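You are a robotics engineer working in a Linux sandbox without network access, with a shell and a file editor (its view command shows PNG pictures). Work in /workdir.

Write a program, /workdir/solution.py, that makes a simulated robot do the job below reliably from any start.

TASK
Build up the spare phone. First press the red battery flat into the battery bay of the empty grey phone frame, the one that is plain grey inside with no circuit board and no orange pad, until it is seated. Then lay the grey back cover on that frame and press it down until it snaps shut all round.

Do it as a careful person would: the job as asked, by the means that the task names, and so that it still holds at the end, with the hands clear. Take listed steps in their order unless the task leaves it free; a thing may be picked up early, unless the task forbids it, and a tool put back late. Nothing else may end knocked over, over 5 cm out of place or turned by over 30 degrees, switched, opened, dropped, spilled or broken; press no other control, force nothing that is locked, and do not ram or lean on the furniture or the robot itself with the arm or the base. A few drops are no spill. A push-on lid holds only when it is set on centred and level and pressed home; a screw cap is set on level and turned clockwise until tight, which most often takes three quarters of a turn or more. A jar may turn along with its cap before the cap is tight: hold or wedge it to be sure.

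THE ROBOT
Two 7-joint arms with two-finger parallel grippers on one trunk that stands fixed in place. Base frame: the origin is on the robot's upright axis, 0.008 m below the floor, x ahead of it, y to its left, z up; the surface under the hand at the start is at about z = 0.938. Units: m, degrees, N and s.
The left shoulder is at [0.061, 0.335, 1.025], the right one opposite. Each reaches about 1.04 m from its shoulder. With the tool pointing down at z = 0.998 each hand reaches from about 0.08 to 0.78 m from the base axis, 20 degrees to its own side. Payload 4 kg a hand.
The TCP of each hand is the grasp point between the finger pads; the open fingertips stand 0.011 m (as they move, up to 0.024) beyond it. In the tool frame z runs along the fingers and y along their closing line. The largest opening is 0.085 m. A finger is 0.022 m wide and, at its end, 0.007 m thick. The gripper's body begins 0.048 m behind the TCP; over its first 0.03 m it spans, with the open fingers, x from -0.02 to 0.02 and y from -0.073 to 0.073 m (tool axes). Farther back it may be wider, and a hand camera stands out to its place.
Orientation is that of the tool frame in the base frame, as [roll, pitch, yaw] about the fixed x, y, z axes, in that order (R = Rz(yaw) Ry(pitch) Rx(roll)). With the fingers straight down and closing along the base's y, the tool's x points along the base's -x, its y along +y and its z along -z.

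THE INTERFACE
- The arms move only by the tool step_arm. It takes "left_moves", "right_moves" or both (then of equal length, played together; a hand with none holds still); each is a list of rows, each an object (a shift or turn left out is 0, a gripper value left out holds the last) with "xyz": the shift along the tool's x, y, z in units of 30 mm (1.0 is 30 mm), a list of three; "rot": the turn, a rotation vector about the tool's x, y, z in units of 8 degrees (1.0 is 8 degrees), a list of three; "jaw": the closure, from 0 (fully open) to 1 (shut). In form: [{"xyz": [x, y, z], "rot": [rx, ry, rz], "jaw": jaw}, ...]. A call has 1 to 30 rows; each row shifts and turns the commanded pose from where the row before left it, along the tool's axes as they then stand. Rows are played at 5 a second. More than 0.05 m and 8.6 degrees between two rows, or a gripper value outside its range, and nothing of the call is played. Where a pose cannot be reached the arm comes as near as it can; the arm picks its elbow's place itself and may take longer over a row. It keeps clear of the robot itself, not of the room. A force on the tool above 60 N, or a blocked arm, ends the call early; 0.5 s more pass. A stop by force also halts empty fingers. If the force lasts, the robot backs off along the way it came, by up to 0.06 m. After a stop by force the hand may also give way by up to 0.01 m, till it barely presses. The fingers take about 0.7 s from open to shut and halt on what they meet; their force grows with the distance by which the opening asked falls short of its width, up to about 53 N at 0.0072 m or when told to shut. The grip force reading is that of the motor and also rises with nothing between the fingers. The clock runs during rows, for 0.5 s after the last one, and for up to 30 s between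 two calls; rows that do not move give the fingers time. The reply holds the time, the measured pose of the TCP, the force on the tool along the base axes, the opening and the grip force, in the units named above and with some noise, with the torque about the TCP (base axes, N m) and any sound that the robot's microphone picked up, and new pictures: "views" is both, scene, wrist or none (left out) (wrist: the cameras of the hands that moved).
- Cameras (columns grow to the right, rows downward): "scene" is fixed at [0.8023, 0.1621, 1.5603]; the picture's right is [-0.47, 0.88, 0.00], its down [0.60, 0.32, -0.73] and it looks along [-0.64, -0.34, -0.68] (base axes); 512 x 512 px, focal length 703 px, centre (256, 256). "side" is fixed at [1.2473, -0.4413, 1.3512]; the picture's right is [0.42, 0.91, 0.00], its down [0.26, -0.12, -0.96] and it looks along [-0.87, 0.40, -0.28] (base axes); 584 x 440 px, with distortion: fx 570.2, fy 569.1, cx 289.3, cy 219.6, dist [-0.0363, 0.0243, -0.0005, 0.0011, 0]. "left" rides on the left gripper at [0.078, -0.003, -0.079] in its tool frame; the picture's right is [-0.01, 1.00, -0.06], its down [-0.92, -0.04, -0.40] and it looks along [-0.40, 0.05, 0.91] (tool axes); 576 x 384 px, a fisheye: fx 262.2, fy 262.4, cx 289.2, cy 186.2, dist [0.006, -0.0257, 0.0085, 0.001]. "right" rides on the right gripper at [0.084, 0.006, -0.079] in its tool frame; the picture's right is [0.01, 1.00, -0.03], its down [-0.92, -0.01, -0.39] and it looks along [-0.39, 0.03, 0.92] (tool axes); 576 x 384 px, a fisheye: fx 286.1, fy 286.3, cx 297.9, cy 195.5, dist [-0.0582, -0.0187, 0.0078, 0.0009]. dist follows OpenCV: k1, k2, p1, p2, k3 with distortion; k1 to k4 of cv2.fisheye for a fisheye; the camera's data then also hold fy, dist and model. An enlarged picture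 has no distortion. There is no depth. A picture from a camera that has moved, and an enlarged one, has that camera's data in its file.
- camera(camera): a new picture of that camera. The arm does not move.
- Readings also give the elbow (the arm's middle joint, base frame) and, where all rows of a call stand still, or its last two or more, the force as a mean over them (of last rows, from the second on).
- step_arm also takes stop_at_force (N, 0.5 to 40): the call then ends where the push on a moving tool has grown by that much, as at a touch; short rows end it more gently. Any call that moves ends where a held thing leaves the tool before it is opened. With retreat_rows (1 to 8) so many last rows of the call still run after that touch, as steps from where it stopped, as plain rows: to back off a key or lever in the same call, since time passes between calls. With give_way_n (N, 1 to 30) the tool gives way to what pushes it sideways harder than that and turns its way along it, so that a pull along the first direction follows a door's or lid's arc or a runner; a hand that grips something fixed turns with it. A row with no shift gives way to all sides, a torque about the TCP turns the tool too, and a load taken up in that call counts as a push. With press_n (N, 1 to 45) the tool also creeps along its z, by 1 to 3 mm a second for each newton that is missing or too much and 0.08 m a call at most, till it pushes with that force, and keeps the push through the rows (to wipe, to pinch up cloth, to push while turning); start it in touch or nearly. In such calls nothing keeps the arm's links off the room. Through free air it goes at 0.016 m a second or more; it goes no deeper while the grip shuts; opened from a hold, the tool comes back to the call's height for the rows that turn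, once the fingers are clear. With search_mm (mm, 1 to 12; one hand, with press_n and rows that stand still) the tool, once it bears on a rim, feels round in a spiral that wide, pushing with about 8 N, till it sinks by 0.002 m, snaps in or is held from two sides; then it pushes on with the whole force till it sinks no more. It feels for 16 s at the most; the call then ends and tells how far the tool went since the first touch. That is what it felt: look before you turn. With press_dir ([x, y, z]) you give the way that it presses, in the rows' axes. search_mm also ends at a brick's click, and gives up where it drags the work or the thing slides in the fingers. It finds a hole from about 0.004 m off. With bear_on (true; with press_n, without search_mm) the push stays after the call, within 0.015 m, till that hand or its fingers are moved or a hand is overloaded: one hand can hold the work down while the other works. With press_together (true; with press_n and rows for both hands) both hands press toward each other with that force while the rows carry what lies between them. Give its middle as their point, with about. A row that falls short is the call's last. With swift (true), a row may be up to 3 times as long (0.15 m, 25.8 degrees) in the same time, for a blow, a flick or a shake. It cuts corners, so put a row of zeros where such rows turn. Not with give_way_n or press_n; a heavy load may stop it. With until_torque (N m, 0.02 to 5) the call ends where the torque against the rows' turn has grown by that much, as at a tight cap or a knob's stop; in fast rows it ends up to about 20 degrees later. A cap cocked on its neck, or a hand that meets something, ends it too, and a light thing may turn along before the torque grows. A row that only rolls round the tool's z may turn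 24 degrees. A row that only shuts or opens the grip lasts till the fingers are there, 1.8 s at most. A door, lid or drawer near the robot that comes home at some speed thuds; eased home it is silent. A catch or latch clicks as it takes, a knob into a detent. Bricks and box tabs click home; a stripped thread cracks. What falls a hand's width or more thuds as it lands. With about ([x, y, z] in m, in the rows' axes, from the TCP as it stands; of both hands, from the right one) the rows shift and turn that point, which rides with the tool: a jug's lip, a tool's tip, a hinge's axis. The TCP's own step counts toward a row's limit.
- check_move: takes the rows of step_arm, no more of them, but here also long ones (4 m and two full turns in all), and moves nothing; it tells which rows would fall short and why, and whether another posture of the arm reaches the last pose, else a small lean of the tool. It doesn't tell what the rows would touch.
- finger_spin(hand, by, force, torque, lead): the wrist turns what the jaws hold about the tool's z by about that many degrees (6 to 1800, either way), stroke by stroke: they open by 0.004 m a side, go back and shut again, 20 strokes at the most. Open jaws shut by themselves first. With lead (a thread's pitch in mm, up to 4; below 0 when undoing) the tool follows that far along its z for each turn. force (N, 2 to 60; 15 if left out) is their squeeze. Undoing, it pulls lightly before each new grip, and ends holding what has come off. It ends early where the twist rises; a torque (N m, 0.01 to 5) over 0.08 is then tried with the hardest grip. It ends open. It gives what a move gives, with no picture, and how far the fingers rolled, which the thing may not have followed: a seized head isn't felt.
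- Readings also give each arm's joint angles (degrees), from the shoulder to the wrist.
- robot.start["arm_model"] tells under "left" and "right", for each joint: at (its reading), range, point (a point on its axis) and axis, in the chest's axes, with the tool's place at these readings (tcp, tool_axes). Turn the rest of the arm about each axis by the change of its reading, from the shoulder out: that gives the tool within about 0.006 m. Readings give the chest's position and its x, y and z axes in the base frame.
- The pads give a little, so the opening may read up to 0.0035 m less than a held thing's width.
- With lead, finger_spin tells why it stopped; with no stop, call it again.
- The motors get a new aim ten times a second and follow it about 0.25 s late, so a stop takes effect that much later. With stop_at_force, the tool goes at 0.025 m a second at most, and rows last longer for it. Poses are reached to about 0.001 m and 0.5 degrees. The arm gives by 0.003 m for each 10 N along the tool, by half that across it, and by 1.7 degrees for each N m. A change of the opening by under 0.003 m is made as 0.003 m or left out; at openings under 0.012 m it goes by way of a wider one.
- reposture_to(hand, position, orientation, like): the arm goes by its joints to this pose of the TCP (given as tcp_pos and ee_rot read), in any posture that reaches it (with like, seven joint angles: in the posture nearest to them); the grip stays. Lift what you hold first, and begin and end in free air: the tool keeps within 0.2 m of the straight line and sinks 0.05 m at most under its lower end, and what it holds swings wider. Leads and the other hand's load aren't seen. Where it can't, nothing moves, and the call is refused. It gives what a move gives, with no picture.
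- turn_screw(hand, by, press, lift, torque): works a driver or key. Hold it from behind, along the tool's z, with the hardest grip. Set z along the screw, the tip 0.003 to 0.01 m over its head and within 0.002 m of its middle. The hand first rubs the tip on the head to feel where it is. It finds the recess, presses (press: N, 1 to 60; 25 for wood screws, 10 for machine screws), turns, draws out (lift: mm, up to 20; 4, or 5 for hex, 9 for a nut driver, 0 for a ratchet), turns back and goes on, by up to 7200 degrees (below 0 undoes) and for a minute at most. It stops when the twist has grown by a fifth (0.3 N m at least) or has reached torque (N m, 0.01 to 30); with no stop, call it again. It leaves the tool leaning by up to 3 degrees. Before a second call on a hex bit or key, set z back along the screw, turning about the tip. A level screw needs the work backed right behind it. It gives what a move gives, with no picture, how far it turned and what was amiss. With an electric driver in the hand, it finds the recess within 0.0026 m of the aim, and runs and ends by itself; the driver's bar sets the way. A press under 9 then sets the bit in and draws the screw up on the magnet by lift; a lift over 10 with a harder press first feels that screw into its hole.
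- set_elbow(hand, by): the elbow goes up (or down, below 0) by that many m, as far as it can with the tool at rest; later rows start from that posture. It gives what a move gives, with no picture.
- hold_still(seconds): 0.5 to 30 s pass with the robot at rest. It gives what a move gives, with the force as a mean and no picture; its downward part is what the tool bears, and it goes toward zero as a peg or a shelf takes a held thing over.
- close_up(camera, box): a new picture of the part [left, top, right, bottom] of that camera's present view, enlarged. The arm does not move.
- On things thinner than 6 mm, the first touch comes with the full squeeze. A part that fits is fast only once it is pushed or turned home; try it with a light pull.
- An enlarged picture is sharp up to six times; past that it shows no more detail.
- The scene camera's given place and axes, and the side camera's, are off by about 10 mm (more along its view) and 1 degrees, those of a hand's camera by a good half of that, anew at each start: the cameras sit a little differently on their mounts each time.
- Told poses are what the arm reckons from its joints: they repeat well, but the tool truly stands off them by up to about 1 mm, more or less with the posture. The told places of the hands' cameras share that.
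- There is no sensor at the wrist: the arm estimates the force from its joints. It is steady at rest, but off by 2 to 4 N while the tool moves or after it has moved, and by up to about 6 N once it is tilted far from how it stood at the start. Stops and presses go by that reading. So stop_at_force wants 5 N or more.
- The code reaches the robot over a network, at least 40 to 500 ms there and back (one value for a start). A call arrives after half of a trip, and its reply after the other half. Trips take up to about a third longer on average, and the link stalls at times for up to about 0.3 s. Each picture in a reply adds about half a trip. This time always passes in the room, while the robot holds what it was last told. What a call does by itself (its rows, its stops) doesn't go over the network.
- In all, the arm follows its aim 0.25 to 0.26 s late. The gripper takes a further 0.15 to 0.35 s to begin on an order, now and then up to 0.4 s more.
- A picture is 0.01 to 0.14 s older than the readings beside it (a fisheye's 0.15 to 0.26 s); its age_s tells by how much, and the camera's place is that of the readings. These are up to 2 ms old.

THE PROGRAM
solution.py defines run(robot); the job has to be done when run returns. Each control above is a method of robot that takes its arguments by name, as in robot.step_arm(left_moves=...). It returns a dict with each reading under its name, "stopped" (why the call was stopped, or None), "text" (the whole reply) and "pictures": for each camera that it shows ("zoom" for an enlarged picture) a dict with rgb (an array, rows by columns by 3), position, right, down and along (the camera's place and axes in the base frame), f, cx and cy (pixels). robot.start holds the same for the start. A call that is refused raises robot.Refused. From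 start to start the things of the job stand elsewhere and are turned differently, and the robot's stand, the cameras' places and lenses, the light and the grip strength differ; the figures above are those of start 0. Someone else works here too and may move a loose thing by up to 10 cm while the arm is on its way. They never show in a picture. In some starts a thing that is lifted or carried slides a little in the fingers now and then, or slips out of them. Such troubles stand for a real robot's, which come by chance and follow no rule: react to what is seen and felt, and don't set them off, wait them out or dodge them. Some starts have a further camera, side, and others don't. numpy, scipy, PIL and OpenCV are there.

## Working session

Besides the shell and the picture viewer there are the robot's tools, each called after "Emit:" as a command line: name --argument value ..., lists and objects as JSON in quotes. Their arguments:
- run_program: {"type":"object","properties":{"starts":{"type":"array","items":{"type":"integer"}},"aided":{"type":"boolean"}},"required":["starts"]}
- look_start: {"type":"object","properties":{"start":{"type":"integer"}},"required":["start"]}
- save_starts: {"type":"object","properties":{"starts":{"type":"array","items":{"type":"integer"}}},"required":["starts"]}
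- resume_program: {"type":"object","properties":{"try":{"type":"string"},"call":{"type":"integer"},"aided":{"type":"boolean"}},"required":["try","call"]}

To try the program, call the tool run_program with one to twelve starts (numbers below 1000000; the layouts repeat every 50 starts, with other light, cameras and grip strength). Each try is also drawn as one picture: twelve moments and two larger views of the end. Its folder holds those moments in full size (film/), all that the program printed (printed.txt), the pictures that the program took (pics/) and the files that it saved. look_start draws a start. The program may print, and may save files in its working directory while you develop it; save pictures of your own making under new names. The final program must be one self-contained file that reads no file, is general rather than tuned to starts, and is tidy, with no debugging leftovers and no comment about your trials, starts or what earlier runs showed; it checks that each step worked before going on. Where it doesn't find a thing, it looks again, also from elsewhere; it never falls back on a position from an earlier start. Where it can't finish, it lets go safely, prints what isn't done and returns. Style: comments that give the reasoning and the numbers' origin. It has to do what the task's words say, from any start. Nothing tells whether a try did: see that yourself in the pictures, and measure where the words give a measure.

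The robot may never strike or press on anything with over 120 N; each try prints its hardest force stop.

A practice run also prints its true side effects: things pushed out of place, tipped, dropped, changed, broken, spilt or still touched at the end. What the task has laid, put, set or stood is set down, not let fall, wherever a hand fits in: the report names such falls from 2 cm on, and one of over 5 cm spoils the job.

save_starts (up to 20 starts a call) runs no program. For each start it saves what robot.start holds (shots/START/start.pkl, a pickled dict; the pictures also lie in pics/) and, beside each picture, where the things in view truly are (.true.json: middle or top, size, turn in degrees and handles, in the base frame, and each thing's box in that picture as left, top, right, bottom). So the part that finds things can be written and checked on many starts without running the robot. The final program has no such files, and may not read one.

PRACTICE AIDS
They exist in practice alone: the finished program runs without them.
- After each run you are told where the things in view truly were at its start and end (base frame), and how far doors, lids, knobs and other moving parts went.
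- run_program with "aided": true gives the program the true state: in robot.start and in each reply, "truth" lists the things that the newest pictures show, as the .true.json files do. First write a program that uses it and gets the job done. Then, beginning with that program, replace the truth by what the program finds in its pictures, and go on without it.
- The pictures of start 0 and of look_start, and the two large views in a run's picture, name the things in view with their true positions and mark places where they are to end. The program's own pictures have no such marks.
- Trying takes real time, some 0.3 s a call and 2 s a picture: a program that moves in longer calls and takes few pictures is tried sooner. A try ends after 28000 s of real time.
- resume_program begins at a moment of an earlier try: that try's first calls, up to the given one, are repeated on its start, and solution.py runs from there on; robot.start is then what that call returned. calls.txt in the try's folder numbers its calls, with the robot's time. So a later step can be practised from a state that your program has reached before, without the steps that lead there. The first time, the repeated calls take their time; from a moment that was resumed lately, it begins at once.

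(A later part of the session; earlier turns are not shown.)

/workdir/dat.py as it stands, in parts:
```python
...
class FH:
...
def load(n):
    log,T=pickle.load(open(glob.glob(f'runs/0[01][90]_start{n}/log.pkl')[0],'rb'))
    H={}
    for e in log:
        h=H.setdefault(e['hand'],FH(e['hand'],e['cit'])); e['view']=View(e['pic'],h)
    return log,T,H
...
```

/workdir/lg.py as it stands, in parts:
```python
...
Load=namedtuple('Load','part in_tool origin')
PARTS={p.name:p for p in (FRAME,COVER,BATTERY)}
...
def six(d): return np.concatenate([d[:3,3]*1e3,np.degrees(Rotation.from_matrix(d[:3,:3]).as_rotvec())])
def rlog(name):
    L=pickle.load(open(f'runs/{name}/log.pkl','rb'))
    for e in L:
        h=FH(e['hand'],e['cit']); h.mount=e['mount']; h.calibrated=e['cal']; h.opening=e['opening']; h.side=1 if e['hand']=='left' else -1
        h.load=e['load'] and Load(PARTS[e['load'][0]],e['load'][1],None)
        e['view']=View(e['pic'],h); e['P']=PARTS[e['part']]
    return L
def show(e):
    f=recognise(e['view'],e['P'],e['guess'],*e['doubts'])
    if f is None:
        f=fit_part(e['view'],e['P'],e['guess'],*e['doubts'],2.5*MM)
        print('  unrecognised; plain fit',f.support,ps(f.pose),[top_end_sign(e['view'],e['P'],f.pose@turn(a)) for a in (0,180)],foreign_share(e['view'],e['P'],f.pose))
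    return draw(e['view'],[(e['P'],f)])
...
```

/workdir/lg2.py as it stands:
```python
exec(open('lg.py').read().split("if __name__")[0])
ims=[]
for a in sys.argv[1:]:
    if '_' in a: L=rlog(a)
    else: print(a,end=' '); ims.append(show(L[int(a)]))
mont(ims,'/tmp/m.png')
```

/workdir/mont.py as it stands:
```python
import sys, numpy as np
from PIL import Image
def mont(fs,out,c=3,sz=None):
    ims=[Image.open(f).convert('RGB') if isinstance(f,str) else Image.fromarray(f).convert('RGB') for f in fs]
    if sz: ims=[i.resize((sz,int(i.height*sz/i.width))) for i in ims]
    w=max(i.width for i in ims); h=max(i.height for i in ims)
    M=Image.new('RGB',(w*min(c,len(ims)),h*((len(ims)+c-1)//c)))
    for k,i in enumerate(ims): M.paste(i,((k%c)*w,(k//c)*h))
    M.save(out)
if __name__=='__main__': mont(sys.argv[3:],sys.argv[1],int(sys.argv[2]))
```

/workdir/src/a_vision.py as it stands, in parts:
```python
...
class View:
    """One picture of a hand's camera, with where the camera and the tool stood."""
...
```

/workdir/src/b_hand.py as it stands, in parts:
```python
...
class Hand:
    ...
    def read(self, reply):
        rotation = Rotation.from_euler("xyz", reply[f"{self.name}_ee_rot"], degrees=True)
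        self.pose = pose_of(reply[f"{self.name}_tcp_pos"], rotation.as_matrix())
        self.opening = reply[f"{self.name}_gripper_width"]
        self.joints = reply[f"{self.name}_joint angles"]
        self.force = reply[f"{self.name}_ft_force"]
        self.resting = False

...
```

```bash
cd /workdir && sed -n 1,300p src/c_job.py
```

```text
# -------------------------------------------------------------------------------------------- The job

# How each part sits on the frame; heights count from the table and follow from the parts' shapes.
#   along    the seat's middle, along the frame
#   wall     how high the part's upright side reaches, by which alone it can be held
#   landing  where its underside stops when it is lowered rightly. With the battery, the fingers stop on
#            the frame's rim (5.6 mm). The cover sinks to 1.7 mm, or sticks on the rim at 3.5 mm and
#            more. Beside the frame, either would go down to 0.
#   gap      how far from the seat its corners may be seen. The bay has 2 mm of play a side. The cover
#            hides the frame and may have drawn it along, so there the heights decide.
#   loose    its top is lower than this when it lies in the seat (battery 6.9 mm, cover 8.7 mm)
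#   home     and lower than this when it has snapped (5.7 mm, 7.4 mm)
Seat = namedtuple("Seat", "along wall landing gap loose home")
SEATS = {BATTERY: Seat(-20 * MM, 3.4 * MM, (1.5 * MM, 6.6 * MM), 4 * MM, 7.8 * MM, 6.3 * MM),
         COVER: Seat(0.0, 4.8 * MM, (0.7 * MM, 2.6 * MM), 10 * MM, 9.7 * MM, 7.8 * MM)}
# A top that is felt lower than this is the empty bay, or the battery on the bare table.
LOWEST_TOP = 4.4 * MM
# Push fits take up to about 36 N, and 45 N is the most that the arm presses with. Gently first.
PRESS_FORCES = (20, 36, 45)

FINGERTIPS = Part("fingertips", 22 * MM, 22 * MM)
# Round a part the fingers open by PLAY more than its width; to hold it they ask for SQUEEZE less,
# which gives some 25 N.
PLAY, SQUEEZE = 7 * MM, 3.3 * MM
# The pads' ends are rounded and get no hold on less of a wall than this.
LEAST_HOLD = 1.2 * MM
# The least and the ample room beside a part for a finger, 7 mm thick, and its half of the play.
FINGER_ROOM = (11.5 * MM, 15 * MM)
# Where along a part it may be gripped; the battery's length allows 30 mm either way.
GRASP_OFFSETS = np.arange(-30, 31, 3) * MM
# Parts are carried low, so that one that slips falls only a little: LOW clears the frame with a part
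# on top (12.4 mm), HIGH the small things that stand about, such as a dish (20 mm).
LOW, HIGH = 14 * MM, 27 * MM

# Where the hands stand to look the table over, one place after the other while a part is missing, and
# where a hand waits while the other works; y counts to each hand's own side.
VANTAGES = [(0.45, 0.15), (0.55, 0.15), (0.37, 0.15), (0.48, 0.30)]
PARKED = (0.45, 0.47)
# Stands for the calibration: the wrist's winding, then mm back from, beside and above the part. They
# spread over the wrist's easy range and over the picture. The last one is a spare.
CALIBRATION_STANDS = [(-125, 20, 55, 105), (-40, 35, -55, 75), (40, 20, -55, 95), (125, 35, 55, 75),
                      (80, 40, 0, 110), (-80, 40, 0, 110)]
# A part that has gone is first looked for this far round: someone may move it by 0.1 m.
NEARBY = 0.13
# When a part is given up. Slips are counted apart, since they tell nothing against trying again.
MOST_FAILURES, MOST_SLIPS = 16, 40

# How far a guessed pose may be off: mm along, then degrees about the part's x, y and z. The frame lies
# flat on the table; the others may lie propped on it; a held part can only slide along the pads.
DOUBT_UNCALIBRATED = (10, 10, 10, 2, 2, 5)
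DOUBT_FRAME = (10, 10, 1.5, 0.3, 0.3, 5)
DOUBT_LOOSE = (10, 10, 4, 2, 4, 5)
DOUBT_HELD = (1, 3, 1, 2, 0.4, 1)


def hindrance(part, pose, obstacles):
    """How high above the part's underside the obstacles would hold the fingers up, by grasp offset."""
    x, y, z = apply(inverse(pose), obstacles).T
    gap = np.abs(x) - part.width / 2
    height = z * (gap > 0) * np.interp(gap, FINGER_ROOM, (1, 0))
    half_finger = FINGERTIPS.width / 2 + 2 * MM
    return np.array([height[np.abs(y - offset) < half_finger].max(initial=0) for offset in GRASP_OFFSETS])


class Job:
    """The work in hand: what is still to do, where the parts last lay, and which hand is at work."""

    def __init__(self, robot):
        self.hands = [Hand(robot, "left"), Hand(robot, "right")]
        self.hand, self.facing = self.hands[0], 90
        self.to_do = [BATTERY, COVER]
        self.places, self.map = {}, None
        # A ValueError is what a fit raises that breaks down on an odd picture.
        self.mishaps = (Trouble, robot.Refused, ValueError)

    def seat(self, part):
        return self.places[FRAME] @ shift(y=SEATS[part].along)

    def on_frame(self, part):
        """Whether the part, as last seen, overlaps the frame."""
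        if part not in self.places or FRAME not in self.places:
            return False
        return covers(FRAME, self.places[FRAME], footprint(part, self.places[part], 0.0, MM), -2 * MM).any()

    # Finding the parts

    def sight(self, hand, part, guess):
        """The part's fit in an enlarged picture of the guessed place, or None."""
        doubt = DOUBT_UNCALIBRATED
        if hand.calibrated:
            guess, doubt = hand.level(guess), DOUBT_FRAME if part is FRAME else DOUBT_LOOSE
        return recognise(hand.zoom(part, guess, CLOSE_RANGE), part, guess, doubt)

    def search(self, view, part, around, radius):
        """Goes through the six best outlines of the part's size in a wide picture, and looks closely."""
        hand = view.hand
        around, tried = lying(*around[:2, 3], hand.table, 0), []
        for guess in rough_places(view, part, around, radius, np.arange(0, 180, 3), 2.5 * MM,
                                  6 * MM if hand.calibrated else 20 * MM, count=6):
            if len(tried) == 6 or any(distance(guess, other) < 20 * MM for other in tried):
                continue
            tried.append(guess)
            out_of_reach = min(other.stretch(guess) for other in self.hands) > REACH + 0.03
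            if out_of_reach or foreign_share(view, part, guess) > MOST_FOREIGN[part] + 0.25:
                continue
            fit = self.sight(hand, part, guess)
            # A closed phone looks like the cover but for its camera hole. That test is left out where
            # the cover is known to lie, since the frame may show through the hole there.
            familiar = part in self.places and distance(guess, self.places[part]) < 60 * MM
            if fit and (part is not COVER or familiar or hole_is_empty(fit.view, fit.pose)):
                return fit
        return None

    def survey(self):
        """Looks the whole table over with both hands' cameras, from other places too if need be."""
        wanted, found, overview = [FRAME, *self.to_do], {}, None
        for vantage in VANTAGES:
            # The hand that is farther over to the other's side makes way first.
            for hand in sorted(self.hands, key=lambda hand: hand.pose[1, 3] * hand.side):
                hand.stand_by(*vantage)
            views = [hand.look() for hand in self.hands]
            overview = overview or views
            for part in wanted:
                for view in views[::-1] if part is COVER else views:
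                    if part not in found:
                        fit = self.search(view, part, shift(x=0.12) @ view.camera, 0.27)
                        if fit:
                            found[part] = self.places[part] = fit.pose
            frame_known = FRAME in found or self.on_frame(self.to_do[0])  # A dropped part may hide it.
            if frame_known and all(part in found for part in self.to_do):
                break
        height = np.median([place[2, 3] for place in found.values()] or TABLE)
        self.map = TableMap(overview, self.places, height)
        for part in (FRAME, self.to_do[0]):
            if part not in self.places:
                raise Trouble(f"the {part.name} is nowhere to be seen")

    def look_for(self, part):
        """Looks for the part from where the hand stands: where it last lay, or else near that."""
        fit = (self.sight(self.hand, part, self.places[part])
               or self.search(self.hand.look(), part, self.places[part], NEARBY))
        if fit:
            self.places[part] = fit.pose
        return fit

    def find(self, part):
        fit = self.look_for(part)
        if not fit:
            raise Trouble(f"the {part.name} is no longer where it was")
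        return fit

    def inspect(self, part):
        """Measures the part from right above, following it if it has been moved."""
        hand = self.hand
        for _ in range(3):
            # From 40 mm up and 22 mm back, the camera sees the whole part past the open fingers.
            place = self.places[part]
            above = over(hand.level(place), self.facing, 40 * MM, WIDE_OPEN) @ shift(x=-22 * MM)
            hand.move(hand.within_reach(above), WIDE_OPEN)
            fit = self.find(part)
            if corner_gap(part, fit.pose, place) < 15 * MM:
                return fit
        raise Trouble(f"the {part.name} keeps moving")

    def free_place(self, part, near, margin, hands):
        """The nearest place in the hands' reach where the part would lie on bare table."""
        shifts = sorted(grid(np.eye(4), 0.24, 0.24, 8 * MM).reshape(-1, 3), key=np.linalg.norm)
        for room in (margin, margin / 2):
            for offset in shifts:
                place = shift(*offset) @ self.hand.level(near)
                if (all(hand.stretch(place) < REACH - 0.03 for hand in hands)
                        and self.map.bare_share(part, place, room) == 1):
                    return place
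        raise Trouble(f"there is no free place for the {part.name}")

    # Getting a hand ready

    def choose(self, *places):
        """The hand, and the way round, that serves these places with most ease; None if none can."""
        # While a dropped part hides the frame, only the hand that measured the frame knows its place.
        bound = self.hand.calibrated and self.on_frame(self.to_do[0])
        options = []
        for hand in [self.hand] if bound else self.hands:
            stretch = max(hand.stretch(place) for place in places)
            for facing in (90, -90):
                # In metres of stretch: the arm is at ease up to 0.55 m and less exact near its full
                # reach; the wrist is at ease up to 150 degrees; a calibrated hand saves a minute.
                winding = max(abs(hand.winding(place @ turn(facing))) for place in places)
                cost = max(stretch, 0.55) + max(stretch - 0.63, 0)
                cost += 0.0001 * winding + 0.004 * max(winding - 150, 0)
                cost -= hand.calibrated * (0.1 if hand is self.hand else 0.08)
                if stretch < REACH or len(places) == 1:
                    options.append((cost, hand, facing))
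        return min(options, key=lambda option: option[0])[1:] if options else None

    def call_up(self, choice, target):
        """Gets the other hand out of the way, and this one's camera calibrated on the target."""
        self.hand, self.facing = choice
        for other in self.hands:
            if other is not self.hand and other.pose[1, 3] * other.side < PARKED[1] - 0.02:
                other.stand_by(*PARKED)
        if not self.hand.calibrated:
            self.calibrate(target)

    def feel_table(self, near):
        """How much higher than thought the table is, by a touch on a bare spot."""
        hand = self.hand
        spot = self.free_place(FINGERTIPS, near, 22 * MM, [hand])
        yaw = hand.bearing(spot) + hand.winding(hand.pose)
        hand.move(over(lying(*spot[:3, 3], yaw), 0, 45 * MM, 0.0), 0.0)
        hand.rise(-23 * MM)  # This leaves twice the error of the height as seen.
        height = hand.touch()
        hand.rise(45 * MM)
        return height

    def calibrate(self, part):
        """Finds the table's height, and the camera's true place from five views of the part."""
        hand, fits = self.hand, {}
        for stand in CALIBRATION_STANDS + CALIBRATION_STANDS[::-1]:
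            if len(fits) == 5 or stand in fits:
                continue
            winding, back, aside, height = stand
            place = self.places[part]
            above = down(*place[:2, 3], place[2, 3] + height * MM, hand.bearing(place) + winding * hand.side)
            hand.move(hand.within_reach(above @ shift(-back * MM, aside * MM)), WIDE_OPEN)
            fit = self.look_for(part)
            if fit and distance(fit.pose, place) < 25 * MM:
                fits[stand] = fit
            elif fit:  # That is more than the camera can be off: the part has been moved.
                fits.clear()
        if len(fits) < 4:
            raise Trouble(f"the {part.name} was not seen from enough sides to check the camera")

        # Of two touches the lower counts, in case one meets something flat that looks like table.
        place = self.places[part]
        hand.table = place[2, 3]
        hand.table += min(self.feel_table(place @ shift(x=aside)) for aside in (-0.1, 0.1))

        # The views should agree to under a pixel; one that doesn't is left out.
        mount, place, worst = solve_mount(list(fits.values()), hand.table)
        if worst > 0.2 * MM:
            solutions = [solve_mount(rest, hand.table) for rest in combinations(fits.values(), len(fits) - 1)]
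            mount, place, worst = min(solutions, key=lambda solution: solution[2])
        if worst > 0.3 * MM:
            raise Trouble(f"the views of the {part.name} do not agree")
        hand.mount, hand.calibrated, self.places[part] = mount, True, place

    # Picking up

    def surroundings(self, part, fit):
        """Points on the foreign things that a fit's picture shows beside the part."""
        area = (self.hand.level(fit.pose), part.width / 2 + 22 * MM, 45 * MM, 1 * MM)
        things = grid(*area)[clutter(fit.view, *area)[0]] + [0, 0, FRAME.height]
        for own in {FRAME, *self.to_do} & self.places.keys():
            things = things[~covers(own, self.places[own], things, 9 * MM)]  # With their shadows.
        return things

    def other_tops(self, part):
        """Points on the tops of the job's other parts; the bay is no obstacle while it is empty."""
        tops = [np.empty((0, 3))]
        for other in {FRAME, *self.to_do} & self.places.keys() - {part}:
            top = footprint(other, self.hand.level(self.places[other], other.height), 0.0, MM).reshape(-1, 3)
            tops.append(top[~covers(BAY, self.seat(part), top, 0.0)] if part is BATTERY else top)
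        return np.vstack(tops)

    def straddle(self, part, grasp):
        """Lowers the open fingers round the part, and tells how high on it they met the ground."""
        hand, opening = self.hand, part.width + PLAY
        hand.move(over(grasp, self.facing, 26 * MM, opening), opening)
        hand.move(over(grasp, self.facing, 20 * MM, opening))  # A short move ends more exactly.
        return hand.touch() + hand.table - grasp[2, 3]

    def pick(self, part, hindrance_ahead=0.0):
        """Grips the part by its long sides and lifts it; if that can't be done, it pushes it free."""
        hand = self.hand
        fit = self.inspect(part)
        propped = self.on_frame(part) or fit.pose[2, 3] > hand.table + 2 * MM
        place = fit.pose if propped else hand.level(fit.pose)

        # Room for the fingers here counts most, then room at the frame, then nearness to the middle.
        obstacles = np.vstack([self.surroundings(part, fit), self.other_tops(part)])
        cost = 10 * hindrance(part, place, obstacles) + 2 * hindrance_ahead + np.abs(GRASP_OFFSETS) / 8
        grasp = place @ shift(y=GRASP_OFFSETS[cost.argmin()])

        # The parts are so thin that the fingers feel for the ground and close half a millimetre above it.
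        ground = self.straddle(part, grasp)
        if ground < SEATS[part].wall - LEAST_HOLD:
            tips = max(ground, 0.5 * MM) if propped else ground + 0.5 * MM
            hold = over(grasp, self.facing, tips, part.width)
            hand.rise(hold[2, 3] - hand.pose[2, 3])
            hand.set_opening(part.width - SQUEEZE)
            if hand.grips(part):
                hand.load = Load(part, inverse(hold) @ shift(z=0.0 if propped else ground) @ place, place)
                hand.snapped = False
                hand.rise(LOW - 4 * MM if propped else LOW)
                return
            hand.rise(2 * MM)
            hand.set_opening(part.width + PLAY)
```

```bash
cd /workdir && sed -n 300,600p src/c_job.py; cat src/x_debug.py src/e_drop.py src/e_misc.py
```

```text
            hand.set_opening(part.width + PLAY)
        if part is BATTERY and corner_gap(part, place, self.seat(part)) < 16 * MM:
            self.sweep_into_bay()
        else:
            self.shove(part, place, obstacles)
        hand.rise(25 * MM)
        raise Displaced(f"the {part.name} had to be pushed to a better place")

    def sweep_into_bay(self):
        """Slides a battery that lies half in its bay the rest of the way, with the inside of a finger."""
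        hand = self.hand
        place, bay = hand.level(self.places[BATTERY]), hand.level(self.seat(BATTERY))
        aside, along = (inverse(bay) @ place)[:2, 3]
        goal, above_rim = bay @ shift(-np.sign(aside) * (PLAY / 2 + MM), along), FRAME.height + 0.8 * MM
        self.straddle(BATTERY, place)
        hand.rise(above_rim - hand.tip_height)
        hand.move(over(goal, self.facing, above_rim, hand.opening), step=3 * MM)

    def shove(self, part, place, obstacles):
        """Pushes the part by one edge, the shortest free way to where the fingers can get round it."""
        hand, options = self.hand, []
        obstacles = np.vstack([obstacles, self.map.things + [0, 0, 20 * MM]])
        high = apply(inverse(place), obstacles)[:, 2] > 2 * MM
        in_the_way = obstacles[high & ~covers(part, place, obstacles, 0.0)]
        least_bare = self.map.bare_share(part, place, 0.0) - 0.3  # This keeps it on the table.
        for way in np.array([(0, 1, 0), (0, -1, 0), (1, 0, 0), (-1, 0, 0)]):
            # The shut fingers set out behind the edge. They may ride over a floor of other things as
            # long as they still catch that edge.
            edge = place @ shift(*-way * [part.width / 2, part.length / 2, 0])
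            behind, floor = hand.level(edge) @ shift(*-way * 15 * MM), hand.table
            heading = hand.level(place)[:3, :3] @ way
            for stroke in np.arange(0, 125, 5) * MM:
                finger, goal = shift(*heading * stroke) @ behind, shift(*heading * stroke) @ place
                floor = obstacles[covers(FINGERTIPS, finger, obstacles, 1 * MM), 2].max(initial=floor)
                if (floor > edge[2, 3] + 2 * MM or covers(part, goal, in_the_way, -8 * MM).any()
                        or max(hand.stretch(finger), hand.stretch(goal)) > REACH
                        or self.map.bare_share(part, goal, 0.0) < least_bare):
                    break
                # If no one stroke makes room, the longest opens the most ways for the next.
                roomy = hindrance(part, goal, obstacles)[1:-1].min() < 0.5 * MM
                if stroke > 12 * MM:
                    travel = heading * (stroke + 6 * MM)  # The fingers meet the edge after 6 mm.
                    options.append((stroke if roomy else 1 - stroke, behind, floor, goal, travel))
        if not options:
            raise Trouble(f"the {part.name} is hemmed in")
        _, behind, floor, goal, travel = min(options, key=lambda option: option[0])
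        hand.rise(max(floor - hand.table - self.feel(behind), 0.0) + 0.8 * MM)
        self.places[part] = goal
        hand.move(shift(*travel) @ hand.pose, step=5 * MM)

    # Carrying and laying

    def carry(self, place):
        """Takes the load to just above a place."""
        hand = self.hand
        part, in_tool, _ = hand.load
        to_tool = inverse(in_tool)
        way = [pose @ in_tool for pose in hand.way_to(hand.level(place, LOW) @ to_tool)]
        height = HIGH if self.map.things_under(part, way, 8 * MM) else LOW
        if way[0][2, 3] < hand.table + height - 3 * MM:
            hand.move(hand.level(way[0], height) @ to_tool)
        hand.move(hand.level(place, height) @ to_tool)

    def check_load(self):
        """Measures how the load sits in the fingers, as it may have slid."""
        hand = self.hand
        part, in_tool, _ = hand.load
        view = hand.zoom(part, hand.pose @ in_tool, 12 * MM)
        fit = recognise(view, part, view.tool @ in_tool, DOUBT_HELD)
        if not fit:
            hand.play(SETTLE)  # A new reading tells whether it has dropped out altogether.
            raise Trouble(f"the {part.name} does not sit properly in the fingers")
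        hand.load = hand.load._replace(in_tool=inverse(view.tool) @ fit.pose)

    def look_past_load(self):
        """Measures the load and the frame from one stand, so that the arm's own error drops out."""
        # The load is held beside the frame, far enough for the camera to see past the finger, and if
        # possible over bare table, against which its edges show best.
        hand, frame = self.hand, self.places[FRAME]
        part, in_tool, _ = hand.load
        aside = part.width / 2 + FRAME.width / 2 + 28 * MM
        places = [frame @ shift(x, y * MM) for x in (-aside, aside) for y in range(-90, 91, 15)]
        frame_in_view = [place for place in places if 0 < (in_tool @ inverse(place) @ frame)[0, 3] < 60 * MM]

        def merit(place):
            too_far = max(hand.stretch(place) - REACH + 0.02, 0)
            return (self.map.bare_share(part, place, 10 * MM) - 20 * too_far
                    - 3 * distance(place, frame) - distance(place, hand.pose) / 3)

        self.carry(hand.within_reach(max(frame_in_view, key=merit)))
        self.check_load()
        self.find(FRAME)

    def lower(self, place, tolerance):
        """Lowers the load on to a place, and tells how high above the table it came to rest."""
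        hand = self.hand
        part, in_tool, _ = hand.load
        # The aim is put right in small steps down, above the frame's rim. Of an error under 1 mm only
        # three fifths are taken out at a time, lest the arm hunt to and fro.
        for height in np.linspace(11, 7.5, 6) * MM:
            error = inverse(hand.level(place)) @ hand.pose @ in_tool
            kept = 0.4 if np.linalg.norm(error[:2, 3]) < 1 * MM else 0.0
            aim = hand.level(place, height) @ lying(*kept * error[:2, 3], 0, kept * yaw_of(error))
            hand.move(aim @ inverse(in_tool))
            if corner_gap(part, hand.pose @ in_tool, hand.level(place)) < tolerance:
                break
        hand.touch()
        return (hand.pose @ in_tool)[2, 3] - hand.table

    def release(self):
        hand = self.hand
        part, in_tool, _ = hand.load
        self.places[part], hand.load = hand.pose @ in_tool, None
        hand.set_opening(part.width + PLAY)
        hand.rise(30 * MM)

    def set_down(self, near, hands):
        """Lays the load on the bare table, with room for the fingers, where these hands reach it."""
        place = self.free_place(self.hand.load.part, near, 16 * MM, hands)
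        self.carry(place)
        self.lower(place, 3 * MM)
        self.release()

    def lay(self, part):
        """Lowers the held part into its seat, and lets go only when the height shows that it is in."""
        # Rubbing about on the rim would drag the light frame along. So a part that sticks is lifted
        # and lowered anew, later also a little to each side, in steps of the cover's 0.6 mm of play.
        hand = self.hand
        lowest, highest = SEATS[part].landing
        tolerance = 0.35 * MM if part is COVER else 0.8 * MM
        for spread in (0, 0.6 * MM, 1.2 * MM):
            self.look_past_load()
            self.carry(self.seat(part))
            for x, y in [(0, 0), (0, 1), (0, -1), (1, 0), (-1, 0)][:5 if spread else 2]:
                height = self.lower(self.seat(part) @ shift(x * spread, y * spread), tolerance)
                if (height > lowest and min(height, hand.tip_height) < highest) or hand.snapped:
                    self.release()
                    return
                if height <= lowest:  # It met the table: the frame has been moved.
                    break
                hand.rise(10 * MM - height)
            hand.rise(5 * MM)
        raise Blocked(f"the {part.name} does not go down into place")

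    # Pressing home

    def feel(self, place):
        """The height of whatever lies at a place, by a light touch of the shut fingers."""
        hand, place = self.hand, self.hand.level(place)
        is_open = hand.opening > 5 * MM
        clear = 22 * MM if is_open else 13 * MM
        if hand.tip_height < clear - 2 * MM:
            hand.rise(clear - hand.tip_height)
        if is_open:
            hand.move(over(place, self.facing, clear, 0.0))
            hand.set_opening(0.0)
        hand.move(over(place, self.facing, 15 * MM, 0.0))
        return hand.touch()

    def rests_in_seat(self, part):
        """Whether the part lies in its seat, ready to be pressed; if so, the fingers stay on it."""
        hand = self.hand
        place = self.inspect(part).pose
        frame = self.sight(hand, FRAME, self.places[FRAME])
        if frame:
            self.places[FRAME] = frame.pose
        # With one edge on the rim, a part falls by over 3 mm towards the other.
        slope = (np.abs(place[2, :2]) * [part.width, part.length]).max()
        askew = corner_gap(part, place, self.seat(part)) > SEATS[part].gap or slope > 3 * MM
        if askew and not hand.snapped:
            return False
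        if LOWEST_TOP < self.feel(place) < SEATS[part].loose:
            return True
        hand.rise(25 * MM)
        return False

    def press(self, part):
        """Presses the middle and then both ends, ever harder, until it has snapped and lies flush."""
        hand, tops = self.hand, {}
        for along in (0, -0.28, 0.28):  # So far out, the fingertips still lie wholly on the battery.
            spot = self.places[part] @ shift(y=along * part.length)
            if along:
                self.feel(spot)
            for force in PRESS_FORCES:
                hand.push(force)
                tops[along] = self.feel(spot)
                # Once the snap has been heard, the touch is allowed its scatter of 0.5 mm.
                flush = LOWEST_TOP < tops[along] < SEATS[part].home + 0.5 * MM * hand.snapped
                if flush and hand.snapped:
                    break
            if not flush:
                raise Jammed(f"the {part.name} does not snap home")
        hand.rise(25 * MM)
        if part is COVER and not hand.snapped:
            # On the bare table the cover would feel just as flush, but the frame would be in sight.
            hand.move(shift(z=0.12) @ hand.within_reach(hand.pose, 0.55), WIDE_OPEN)
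            if self.look_for(FRAME):
                raise Trouble("the cover lies beside the frame")
        print(f"The {part.name} is pressed home, {'with' if hand.snapped else 'without'} a snap; its top is "
              f"{min(tops.values()) / MM:.1f} to {max(tops.values()) / MM:.1f} mm above the table.")
        hand.snapped = False

    # The course of the job

    def check_frame(self, part, blocked):
        """Tells what beside the frame would hinder the fingers; if they were blocked, it makes room."""
        fit = self.inspect(FRAME)
        things = self.surroundings(FRAME, fit)
        ahead = hindrance(part, self.seat(part), things)
        if blocked and ahead.min() > 1 * MM:
            self.shove(FRAME, self.hand.level(fit.pose), np.vstack([things, self.other_tops(FRAME)]))
            raise Trouble("the frame had to be pushed clear of what lies beside it")
        return ahead

    def install(self, part, last_trouble):
        """Takes the part from wherever it now lies into its seat, and presses it home."""
        if not self.choose(self.places[part], self.seat(part)):
            # Neither hand reaches both, so one lays the part ready for the other.
            self.call_up(self.choose(self.places[part]), part)
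            self.pick(part)
            self.set_down(self.places[part], self.hands)
        self.call_up(self.choose(self.places[part], self.seat(part)) or self.choose(self.seat(part)), FRAME)
        stacked = self.on_frame(part)
        if isinstance(last_trouble, Jammed) or not (stacked and self.rests_in_seat(part)):
            self.pick(part, 0.0 if stacked else self.check_frame(part, isinstance(last_trouble, Blocked)))
            self.lay(part)
            if not self.rests_in_seat(part):
                raise Trouble(f"the {part.name} lies askew on the frame")
        self.press(part)

    def let_go(self):
        """Empties the hand: lays a held part back on the table, or just opens after a slip."""
        hand = self.hand
        if hand.load and hand.grips(hand.load.part):
            self.set_down(hand.load.origin, [hand])
        elif hand.load:
            self.release()

    def complete(self, part):
        """Keeps at one part, looking again after each trouble; tells whether it was pressed home."""
        trouble, failures, slips = None, 0, 0
        while failures < MOST_FAILURES and slips < MOST_SLIPS:
            try:
                self.let_go()
                if isinstance(trouble, Displaced):
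                    self.inspect(part)
                elif trouble or part not in self.places:
                    self.survey()
                self.install(part, trouble)
                return True
            except self.mishaps as error:
                print(f"Looking again: {error}.")
                trouble = error
            if isinstance(trouble, Slipped):
                slips += 1
            else:
                failures += 1
                if failures % 4 == 0 and not self.on_frame(part):  # The calibration may be at fault.
                    self.hand.calibrated = False
        return False

    def withdraw(self):
        """Sets down whatever is still held and takes both hands clear."""
        for step in (self.let_go, *(partial(hand.stand_by, *PARKED) for hand in self.hands)):
            try:
                step()
            except self.mishaps as error:
                print(f"While taking the hands clear: {error}.")


def run(robot):
    job = Job(robot)
    while job.to_do and job.complete(job.to_do[0]):
        job.to_do.pop(0)
    for part in job.to_do:
        print(f"Not done: the {part.name} is not pressed home.")
    job.withdraw()


# ---- debug tail ----
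import time as _time, pickle as _pickle
np.set_printoptions(precision=2,suppress=True,linewidth=200)
_out=open('dbg.txt','w'); _T=[0]; _LOG=[]
def _p(*a): print('%6.1f'%_T[0],*a,file=_out,flush=True)
def tilt_of(pose): return float(np.degrees(np.arccos(min(abs(pose[2, 2]), 1.0))))
def _ps(p): return '[%.2f %.2f %.2f y%.2f t%.2f]'%(*p[:3,3]*1e3,yaw_of(p),tilt_of(p))
def _fmt(a):
    if isinstance(a,(Hand,Part)): return a.name
    if isinstance(a,Fit): return 'Fit(%.2f %s)'%(a.support,_ps(a.pose))
    if isinstance(a,View): return 'view'
    if isinstance(a,np.ndarray): return _ps(a) if a.shape==(4,4) else str(np.round(a*1e3).astype(int))
    if isinstance(a,(float,np.floating)): return '%.2f'%(a*1e3)
    if isinstance(a,(list,tuple)): return '('+' '.join(map(_fmt,a))+')'
    return '' if isinstance(a,Job) or callable(a) else str(a)
def _wrap(cls,name,pre=False):
    f=getattr(cls,name) if cls else globals()[name]
    def g(*a,**k):
        if pre: _p('>',name,*map(_fmt,a))
        r=f(*a,**k)
        if not pre: _p(name,*map(_fmt,a),'->',_fmt(r))
        return r
    setattr(cls,name,g) if cls else globals().__setitem__(name,g)
for _n in 'sight lower feel free_place rests_in_seat'.split(): _wrap(Job,_n)
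for _n in 'survey call_up pick lay carry release press sweep_into_bay look_past_load'.split(): _wrap(Job,_n,True)
_wrap(None,'hole_is_empty')
_sh=Job.shove
def _shove(s,part,place,o):
    _p('> shove',part.name,_ps(place),'rel',_ps(inverse(s.places[FRAME])@place)); _sh(s,part,place,o); _p('   shoved to',_ps(inverse(place)@s.hand.pose))
Job.shove=_shove
_fr=hindrance
def hindrance(*a):
    r=_fr(*a)
    if r.max()>0.0003 and __import__('sys')._getframe(1).f_code.co_name!='shove': _p('hindrance',_fmt(r))
    return r
_so=Hand.set_opening
def _set_opening(h,o):
    _so(h,o)
    if 0.05<o<0.06 or 0.07<o<0.075: _p('closed %.1f tips %.2f'%(h.opening*1e3,h.tip_height*1e3))
Hand.set_opening=_set_opening
_AIM=[None]
_lo=Job.lower
def _lower(s,place,tol):
    _AIM[0]=s.hand.level(place)
    try: return _lo(s,place,tol)
    finally: _AIM[0]=None
Job.lower=_lower
def _err(h):
    d=inverse(_AIM[0])@h.pose@h.load.in_tool; return '%.2f %.2f %.2f yaw %.2f'%(*d[:3,3]*1e3,yaw_of(d))
_mv=Hand.move
def _move(h,*a,**k):
    _mv(h,*a,**k)
    if _AIM[0] is not None: _p('      aim err',_err(h))
Hand.move=_move
_to=Hand.touch
def _touch(h):
    r=_to(h)
    if _AIM[0] is not None: _p('      landed',_err(h))
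    elif h.opening>0.005 or not h.calibrated: _p('touch %.2f'%(r*1e3))
    return r
Hand.touch=_touch
MOST_FAILURES=8
_sm=solve_mount
def solve_mount(f,t):
    r=_sm(f,t); _p('mount',r[0][:3,3]*1e3,np.degrees(Rotation.from_matrix(r[0][:3,:3]).as_rotvec()),_fmt(r[1:])); return r
_cl=Job.check_load
def _check_load(s):
    h=s.hand; b=h.load.in_tool; r=_cl(s); d=inverse(b)@h.load.in_tool
    _p('check_load change',d[:3,3]*1e3,np.degrees(Rotation.from_matrix(d[:3,:3]).as_rotvec())); return r
Job.check_load=_check_load
_rec=recognise
def recognise(view,part,guess,*d):
    r=_rec(view,part,guess,*d)
    if view is not None:
        h=view.hand
        _LOG.append(dict(hp=h.pose,pic=view.lens,hand=h.name,opening=view.opening,cit=h.camera_in_tool,mount=h.mount,cal=h.calibrated,load=view.load and (view.load.part.name,view.load.in_tool),part=part.name,guess=guess,doubts=d,pose=r and r.pose,t=_T[0]))
        dd=inverse(h.pose)@view.tool
        if np.linalg.norm(dd[:3,3])>0.7e-3 or abs(yaw_of(dd))>0.25: _p('   MOVING',dd[:3,3]*1e3,'%.2f'%yaw_of(dd))
        if not r: _p('   not recognised: log',len(_LOG)-1)
    return r
class _Robot:
    def __init__(s,r): s.r=r; s.start=r.start; s.Refused=r.Refused; s.n=0
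    def __getattr__(s,name):
        def f(**k):
            r=getattr(s.r,name)(**k); s.n+=1; _T[0]=r.get('t',_T[0])
            if name not in('camera','close_up'):
                ex=[l for l in r['text'].split('\n') if not l.startswith(('left_','right_','chest','t:','left joints','right joints')) and 'as much as was asked' not in l]
                h=k.get('hand') or ('left' if 'left_moves' in k else 'right')
                if ex or 'press_n' in k or name!='step_arm': _p('   #%d'%s.n,name,k.get('press_n',''),r.get(h+'_tcp_pos'),r.get(h+'_ft_force'),r.get(h+'_gripper_width'),r.get(h+'_joint angles'),ex)
            return r
        return f
_print=print
def print(*a,**k):
    if 'file' not in k: _p('PRINT',*a)
    _print(*a,**k)
_run=run
def run(robot):
    t=_time.process_time()
    try: _run(_Robot(robot))
    finally:
        _p('cpu',_time.process_time()-t); _pickle.dump(_LOG,open('log.pkl','wb'))

_lay0=Job.lay
_rng=np.random.default_rng(__import__('os').getpid()+int(__import__('time').time()))
def _some(n,far): return [(_rng.uniform(-far,far),_rng.normal(0,12),_rng.normal(0,5)) for _ in range(n)]
_sg=lambda: _rng.choice([-1,1])
_DROPS={BATTERY:[(_sg()*_rng.uniform(68,75),_rng.normal(10,12),_rng.normal(0,3))]+_some(3,65)+[(_sg()*_rng.uniform(3,12),_rng.normal(0,3),_rng.normal(0,2))],
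        COVER:[(_sg()*_rng.uniform(76,83),_rng.normal(0,12),_rng.normal(0,2))]+_some(3,70)+[(_rng.normal(0,6),_rng.normal(0,8),_rng.normal(0,2)) for _ in range(2)]}
def _lay(self,part):
    hand=self.hand
    if _DROPS[part]:
        x,y,a=_DROPS[part].pop(0)
        _p('DROP %s %.1f %.1f %.1f'%(part.name,x,y,a))
        spot=self.seat(part)@lying(x*MM,y*MM,0,a)
        ok=lambda s: s[0,3]>min(0.40,self.seat(part)[0,3]-0.012) and hand.stretch(s)<0.665 and not self.map.things_under(part,[s],0.0)
        if not ok(spot): spot=self.seat(part)@lying(-x*MM,y*MM,0,a)
        if not ok(spot): spot=self.seat(part)@lying(x*MM/8,y*MM/3,0,a)
        self.carry(spot)
        hand.set_opening(part.width+PLAY)
    return _lay0(self,part)
Job.lay=_lay

_ONCE=set()
def _first(k):
    if k in _ONCE: return False
    _ONCE.add(k); return True
_ch0=Job.choose
def _choose(s,*p):
    if len(p)==2 and _first(('choose',s.to_do[0].name)): _p('FORCED HANDOVER'); return None
    return _ch0(s,*p)
Job.choose=_choose
_lay0=Job.lay
def _lay(s,part):
    if part is COVER and _first('lay'):
        s.look_past_load(); s.carry(s.seat(part)); raise Blocked('forced block')
    return _lay0(s,part)
Job.lay=_lay
_su0=Job.surroundings
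def _surr(s,part,fit):
    r=_su0(s,part,fit)
    if part is FRAME and 'lay' in _ONCE and _first('surr'):
        r=np.vstack([r,grid(s.hand.level(fit.pose,FRAME.height)@shift(x=50*MM),6*MM,30*MM,MM).reshape(-1,3)])
    return r
Job.surroundings=_surr
_pr0=Job.press
def _press(s,part):
    if not s.hand.snapped and _first(('press',part.name)): raise Jammed('forced jam')
    return _pr0(s,part)
Job.press=_press
```

```bash
cd /workdir && cat dat.py && python3 - <<'E'
s=open('lg.py').read()
old=s[s.index('def rlog'):s.index('def show')]
new='''class E(dict):
    def __missing__(e,k):
        if k!='view': raise KeyError(k)
        h=FH(e['hand'],e['cit']); h.mount=e['mount']; h.calibrated=e['cal']; h.opening=e['opening']; h.side=1 if e['hand']=='left' else -1
        h.load=e['load'] and Load(PARTS[e['load'][0]],e['load'][1],None)
        return View(e['pic'],h)
def rlog(name):
    L=[E(e) for e in pickle.load(open(f'runs/{name}/log.pkl','rb'))]
    for e in L: e['P']=PARTS[e['part']]
    return L
'''
open('lg.py','w').write(s.replace(old,new))
E
ls -la runs/032_start108/log.pkl runs/032_start114/log.pkl; timeout 500 python3 lg2.py 032_start108 55 59 60 61 63
```

```text
import glob, pickle, sys, time
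exec(open('src/a_vision.py').read())
from mont import mont
np.set_printoptions(precision=2,suppress=True,linewidth=170)
class FH:
    load=None
    def __init__(s,name,cit): s.name=name; s.camera_in_tool=cit; s.mount=np.eye(4); s.opening=0.0852; s.calibrated=False
def load(n):
    log,T=pickle.load(open(glob.glob(f'runs/0[01][90]_start{n}/log.pkl')[0],'rb'))
    H={}
    for e in log:
        h=H.setdefault(e['hand'],FH(e['hand'],e['cit'])); e['view']=View(e['pic'],h)
    return log,T,H
STARTS=[1,2,3,4,6,8,9,10,12,14,16,17]
NAMES={'spare phone frame':'FRAME','grey back cover':'COVER','red phone battery':'BAT','customer phone':'cust','black phone under repair':'repair','phone middle frame':'middle'}
def who(T,p):
    d={k:np.hypot(*(p[:2,3]-t['centre'][:2])) for k,t in T.items() if k in NAMES}
    k=min(d,key=d.get); return (NAMES[k],T[k]) if d[k]<0.03 else ('-',None)
def draw(view,fits):
    im=np.ascontiguousarray(view.lens['rgb']).copy()
    for part,f in fits:
        pose=f.pose if hasattr(f,'pose') else f
        P=apply(pose,outline(part)[0]+[0,0,0.8*part.height]); sh=view.shows(P)
        if hasattr(f,'edges') and len(f.edges.points):
            good=np.abs(misses(f.edges,inverse(view.camera)@pose))<0.3e-3
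            for uv,g in zip(to_pixels(view.lens,f.edges.rays),good): cv2.circle(im,tuple(int(round(a)) for a in uv),1,(0,255,0) if g else (255,0,255),-1)
            P=P[~sh]; sh=sh[~sh]
        for uv,s in zip(to_pixels(view.lens,apply(inverse(view.camera),P)),sh): cv2.circle(im,tuple(int(round(a)) for a in uv),0 if s else 1,(255,0,0) if s else (0,128,255),-1)
    return im
-rw-r--r-- 1 agent agent 444275765 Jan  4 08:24 runs/032_start108/log.pkl
-rw-r--r-- 1 agent agent 361599835 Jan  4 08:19 runs/032_start114/log.pkl
55 59 60 61   unrecognised; plain fit 0.0 [556.67 -53.45 931.60 y-25.28 t0.00] [0.2137884497642517, 0.08461253717541695] 0.0011625203441060219
63 
```

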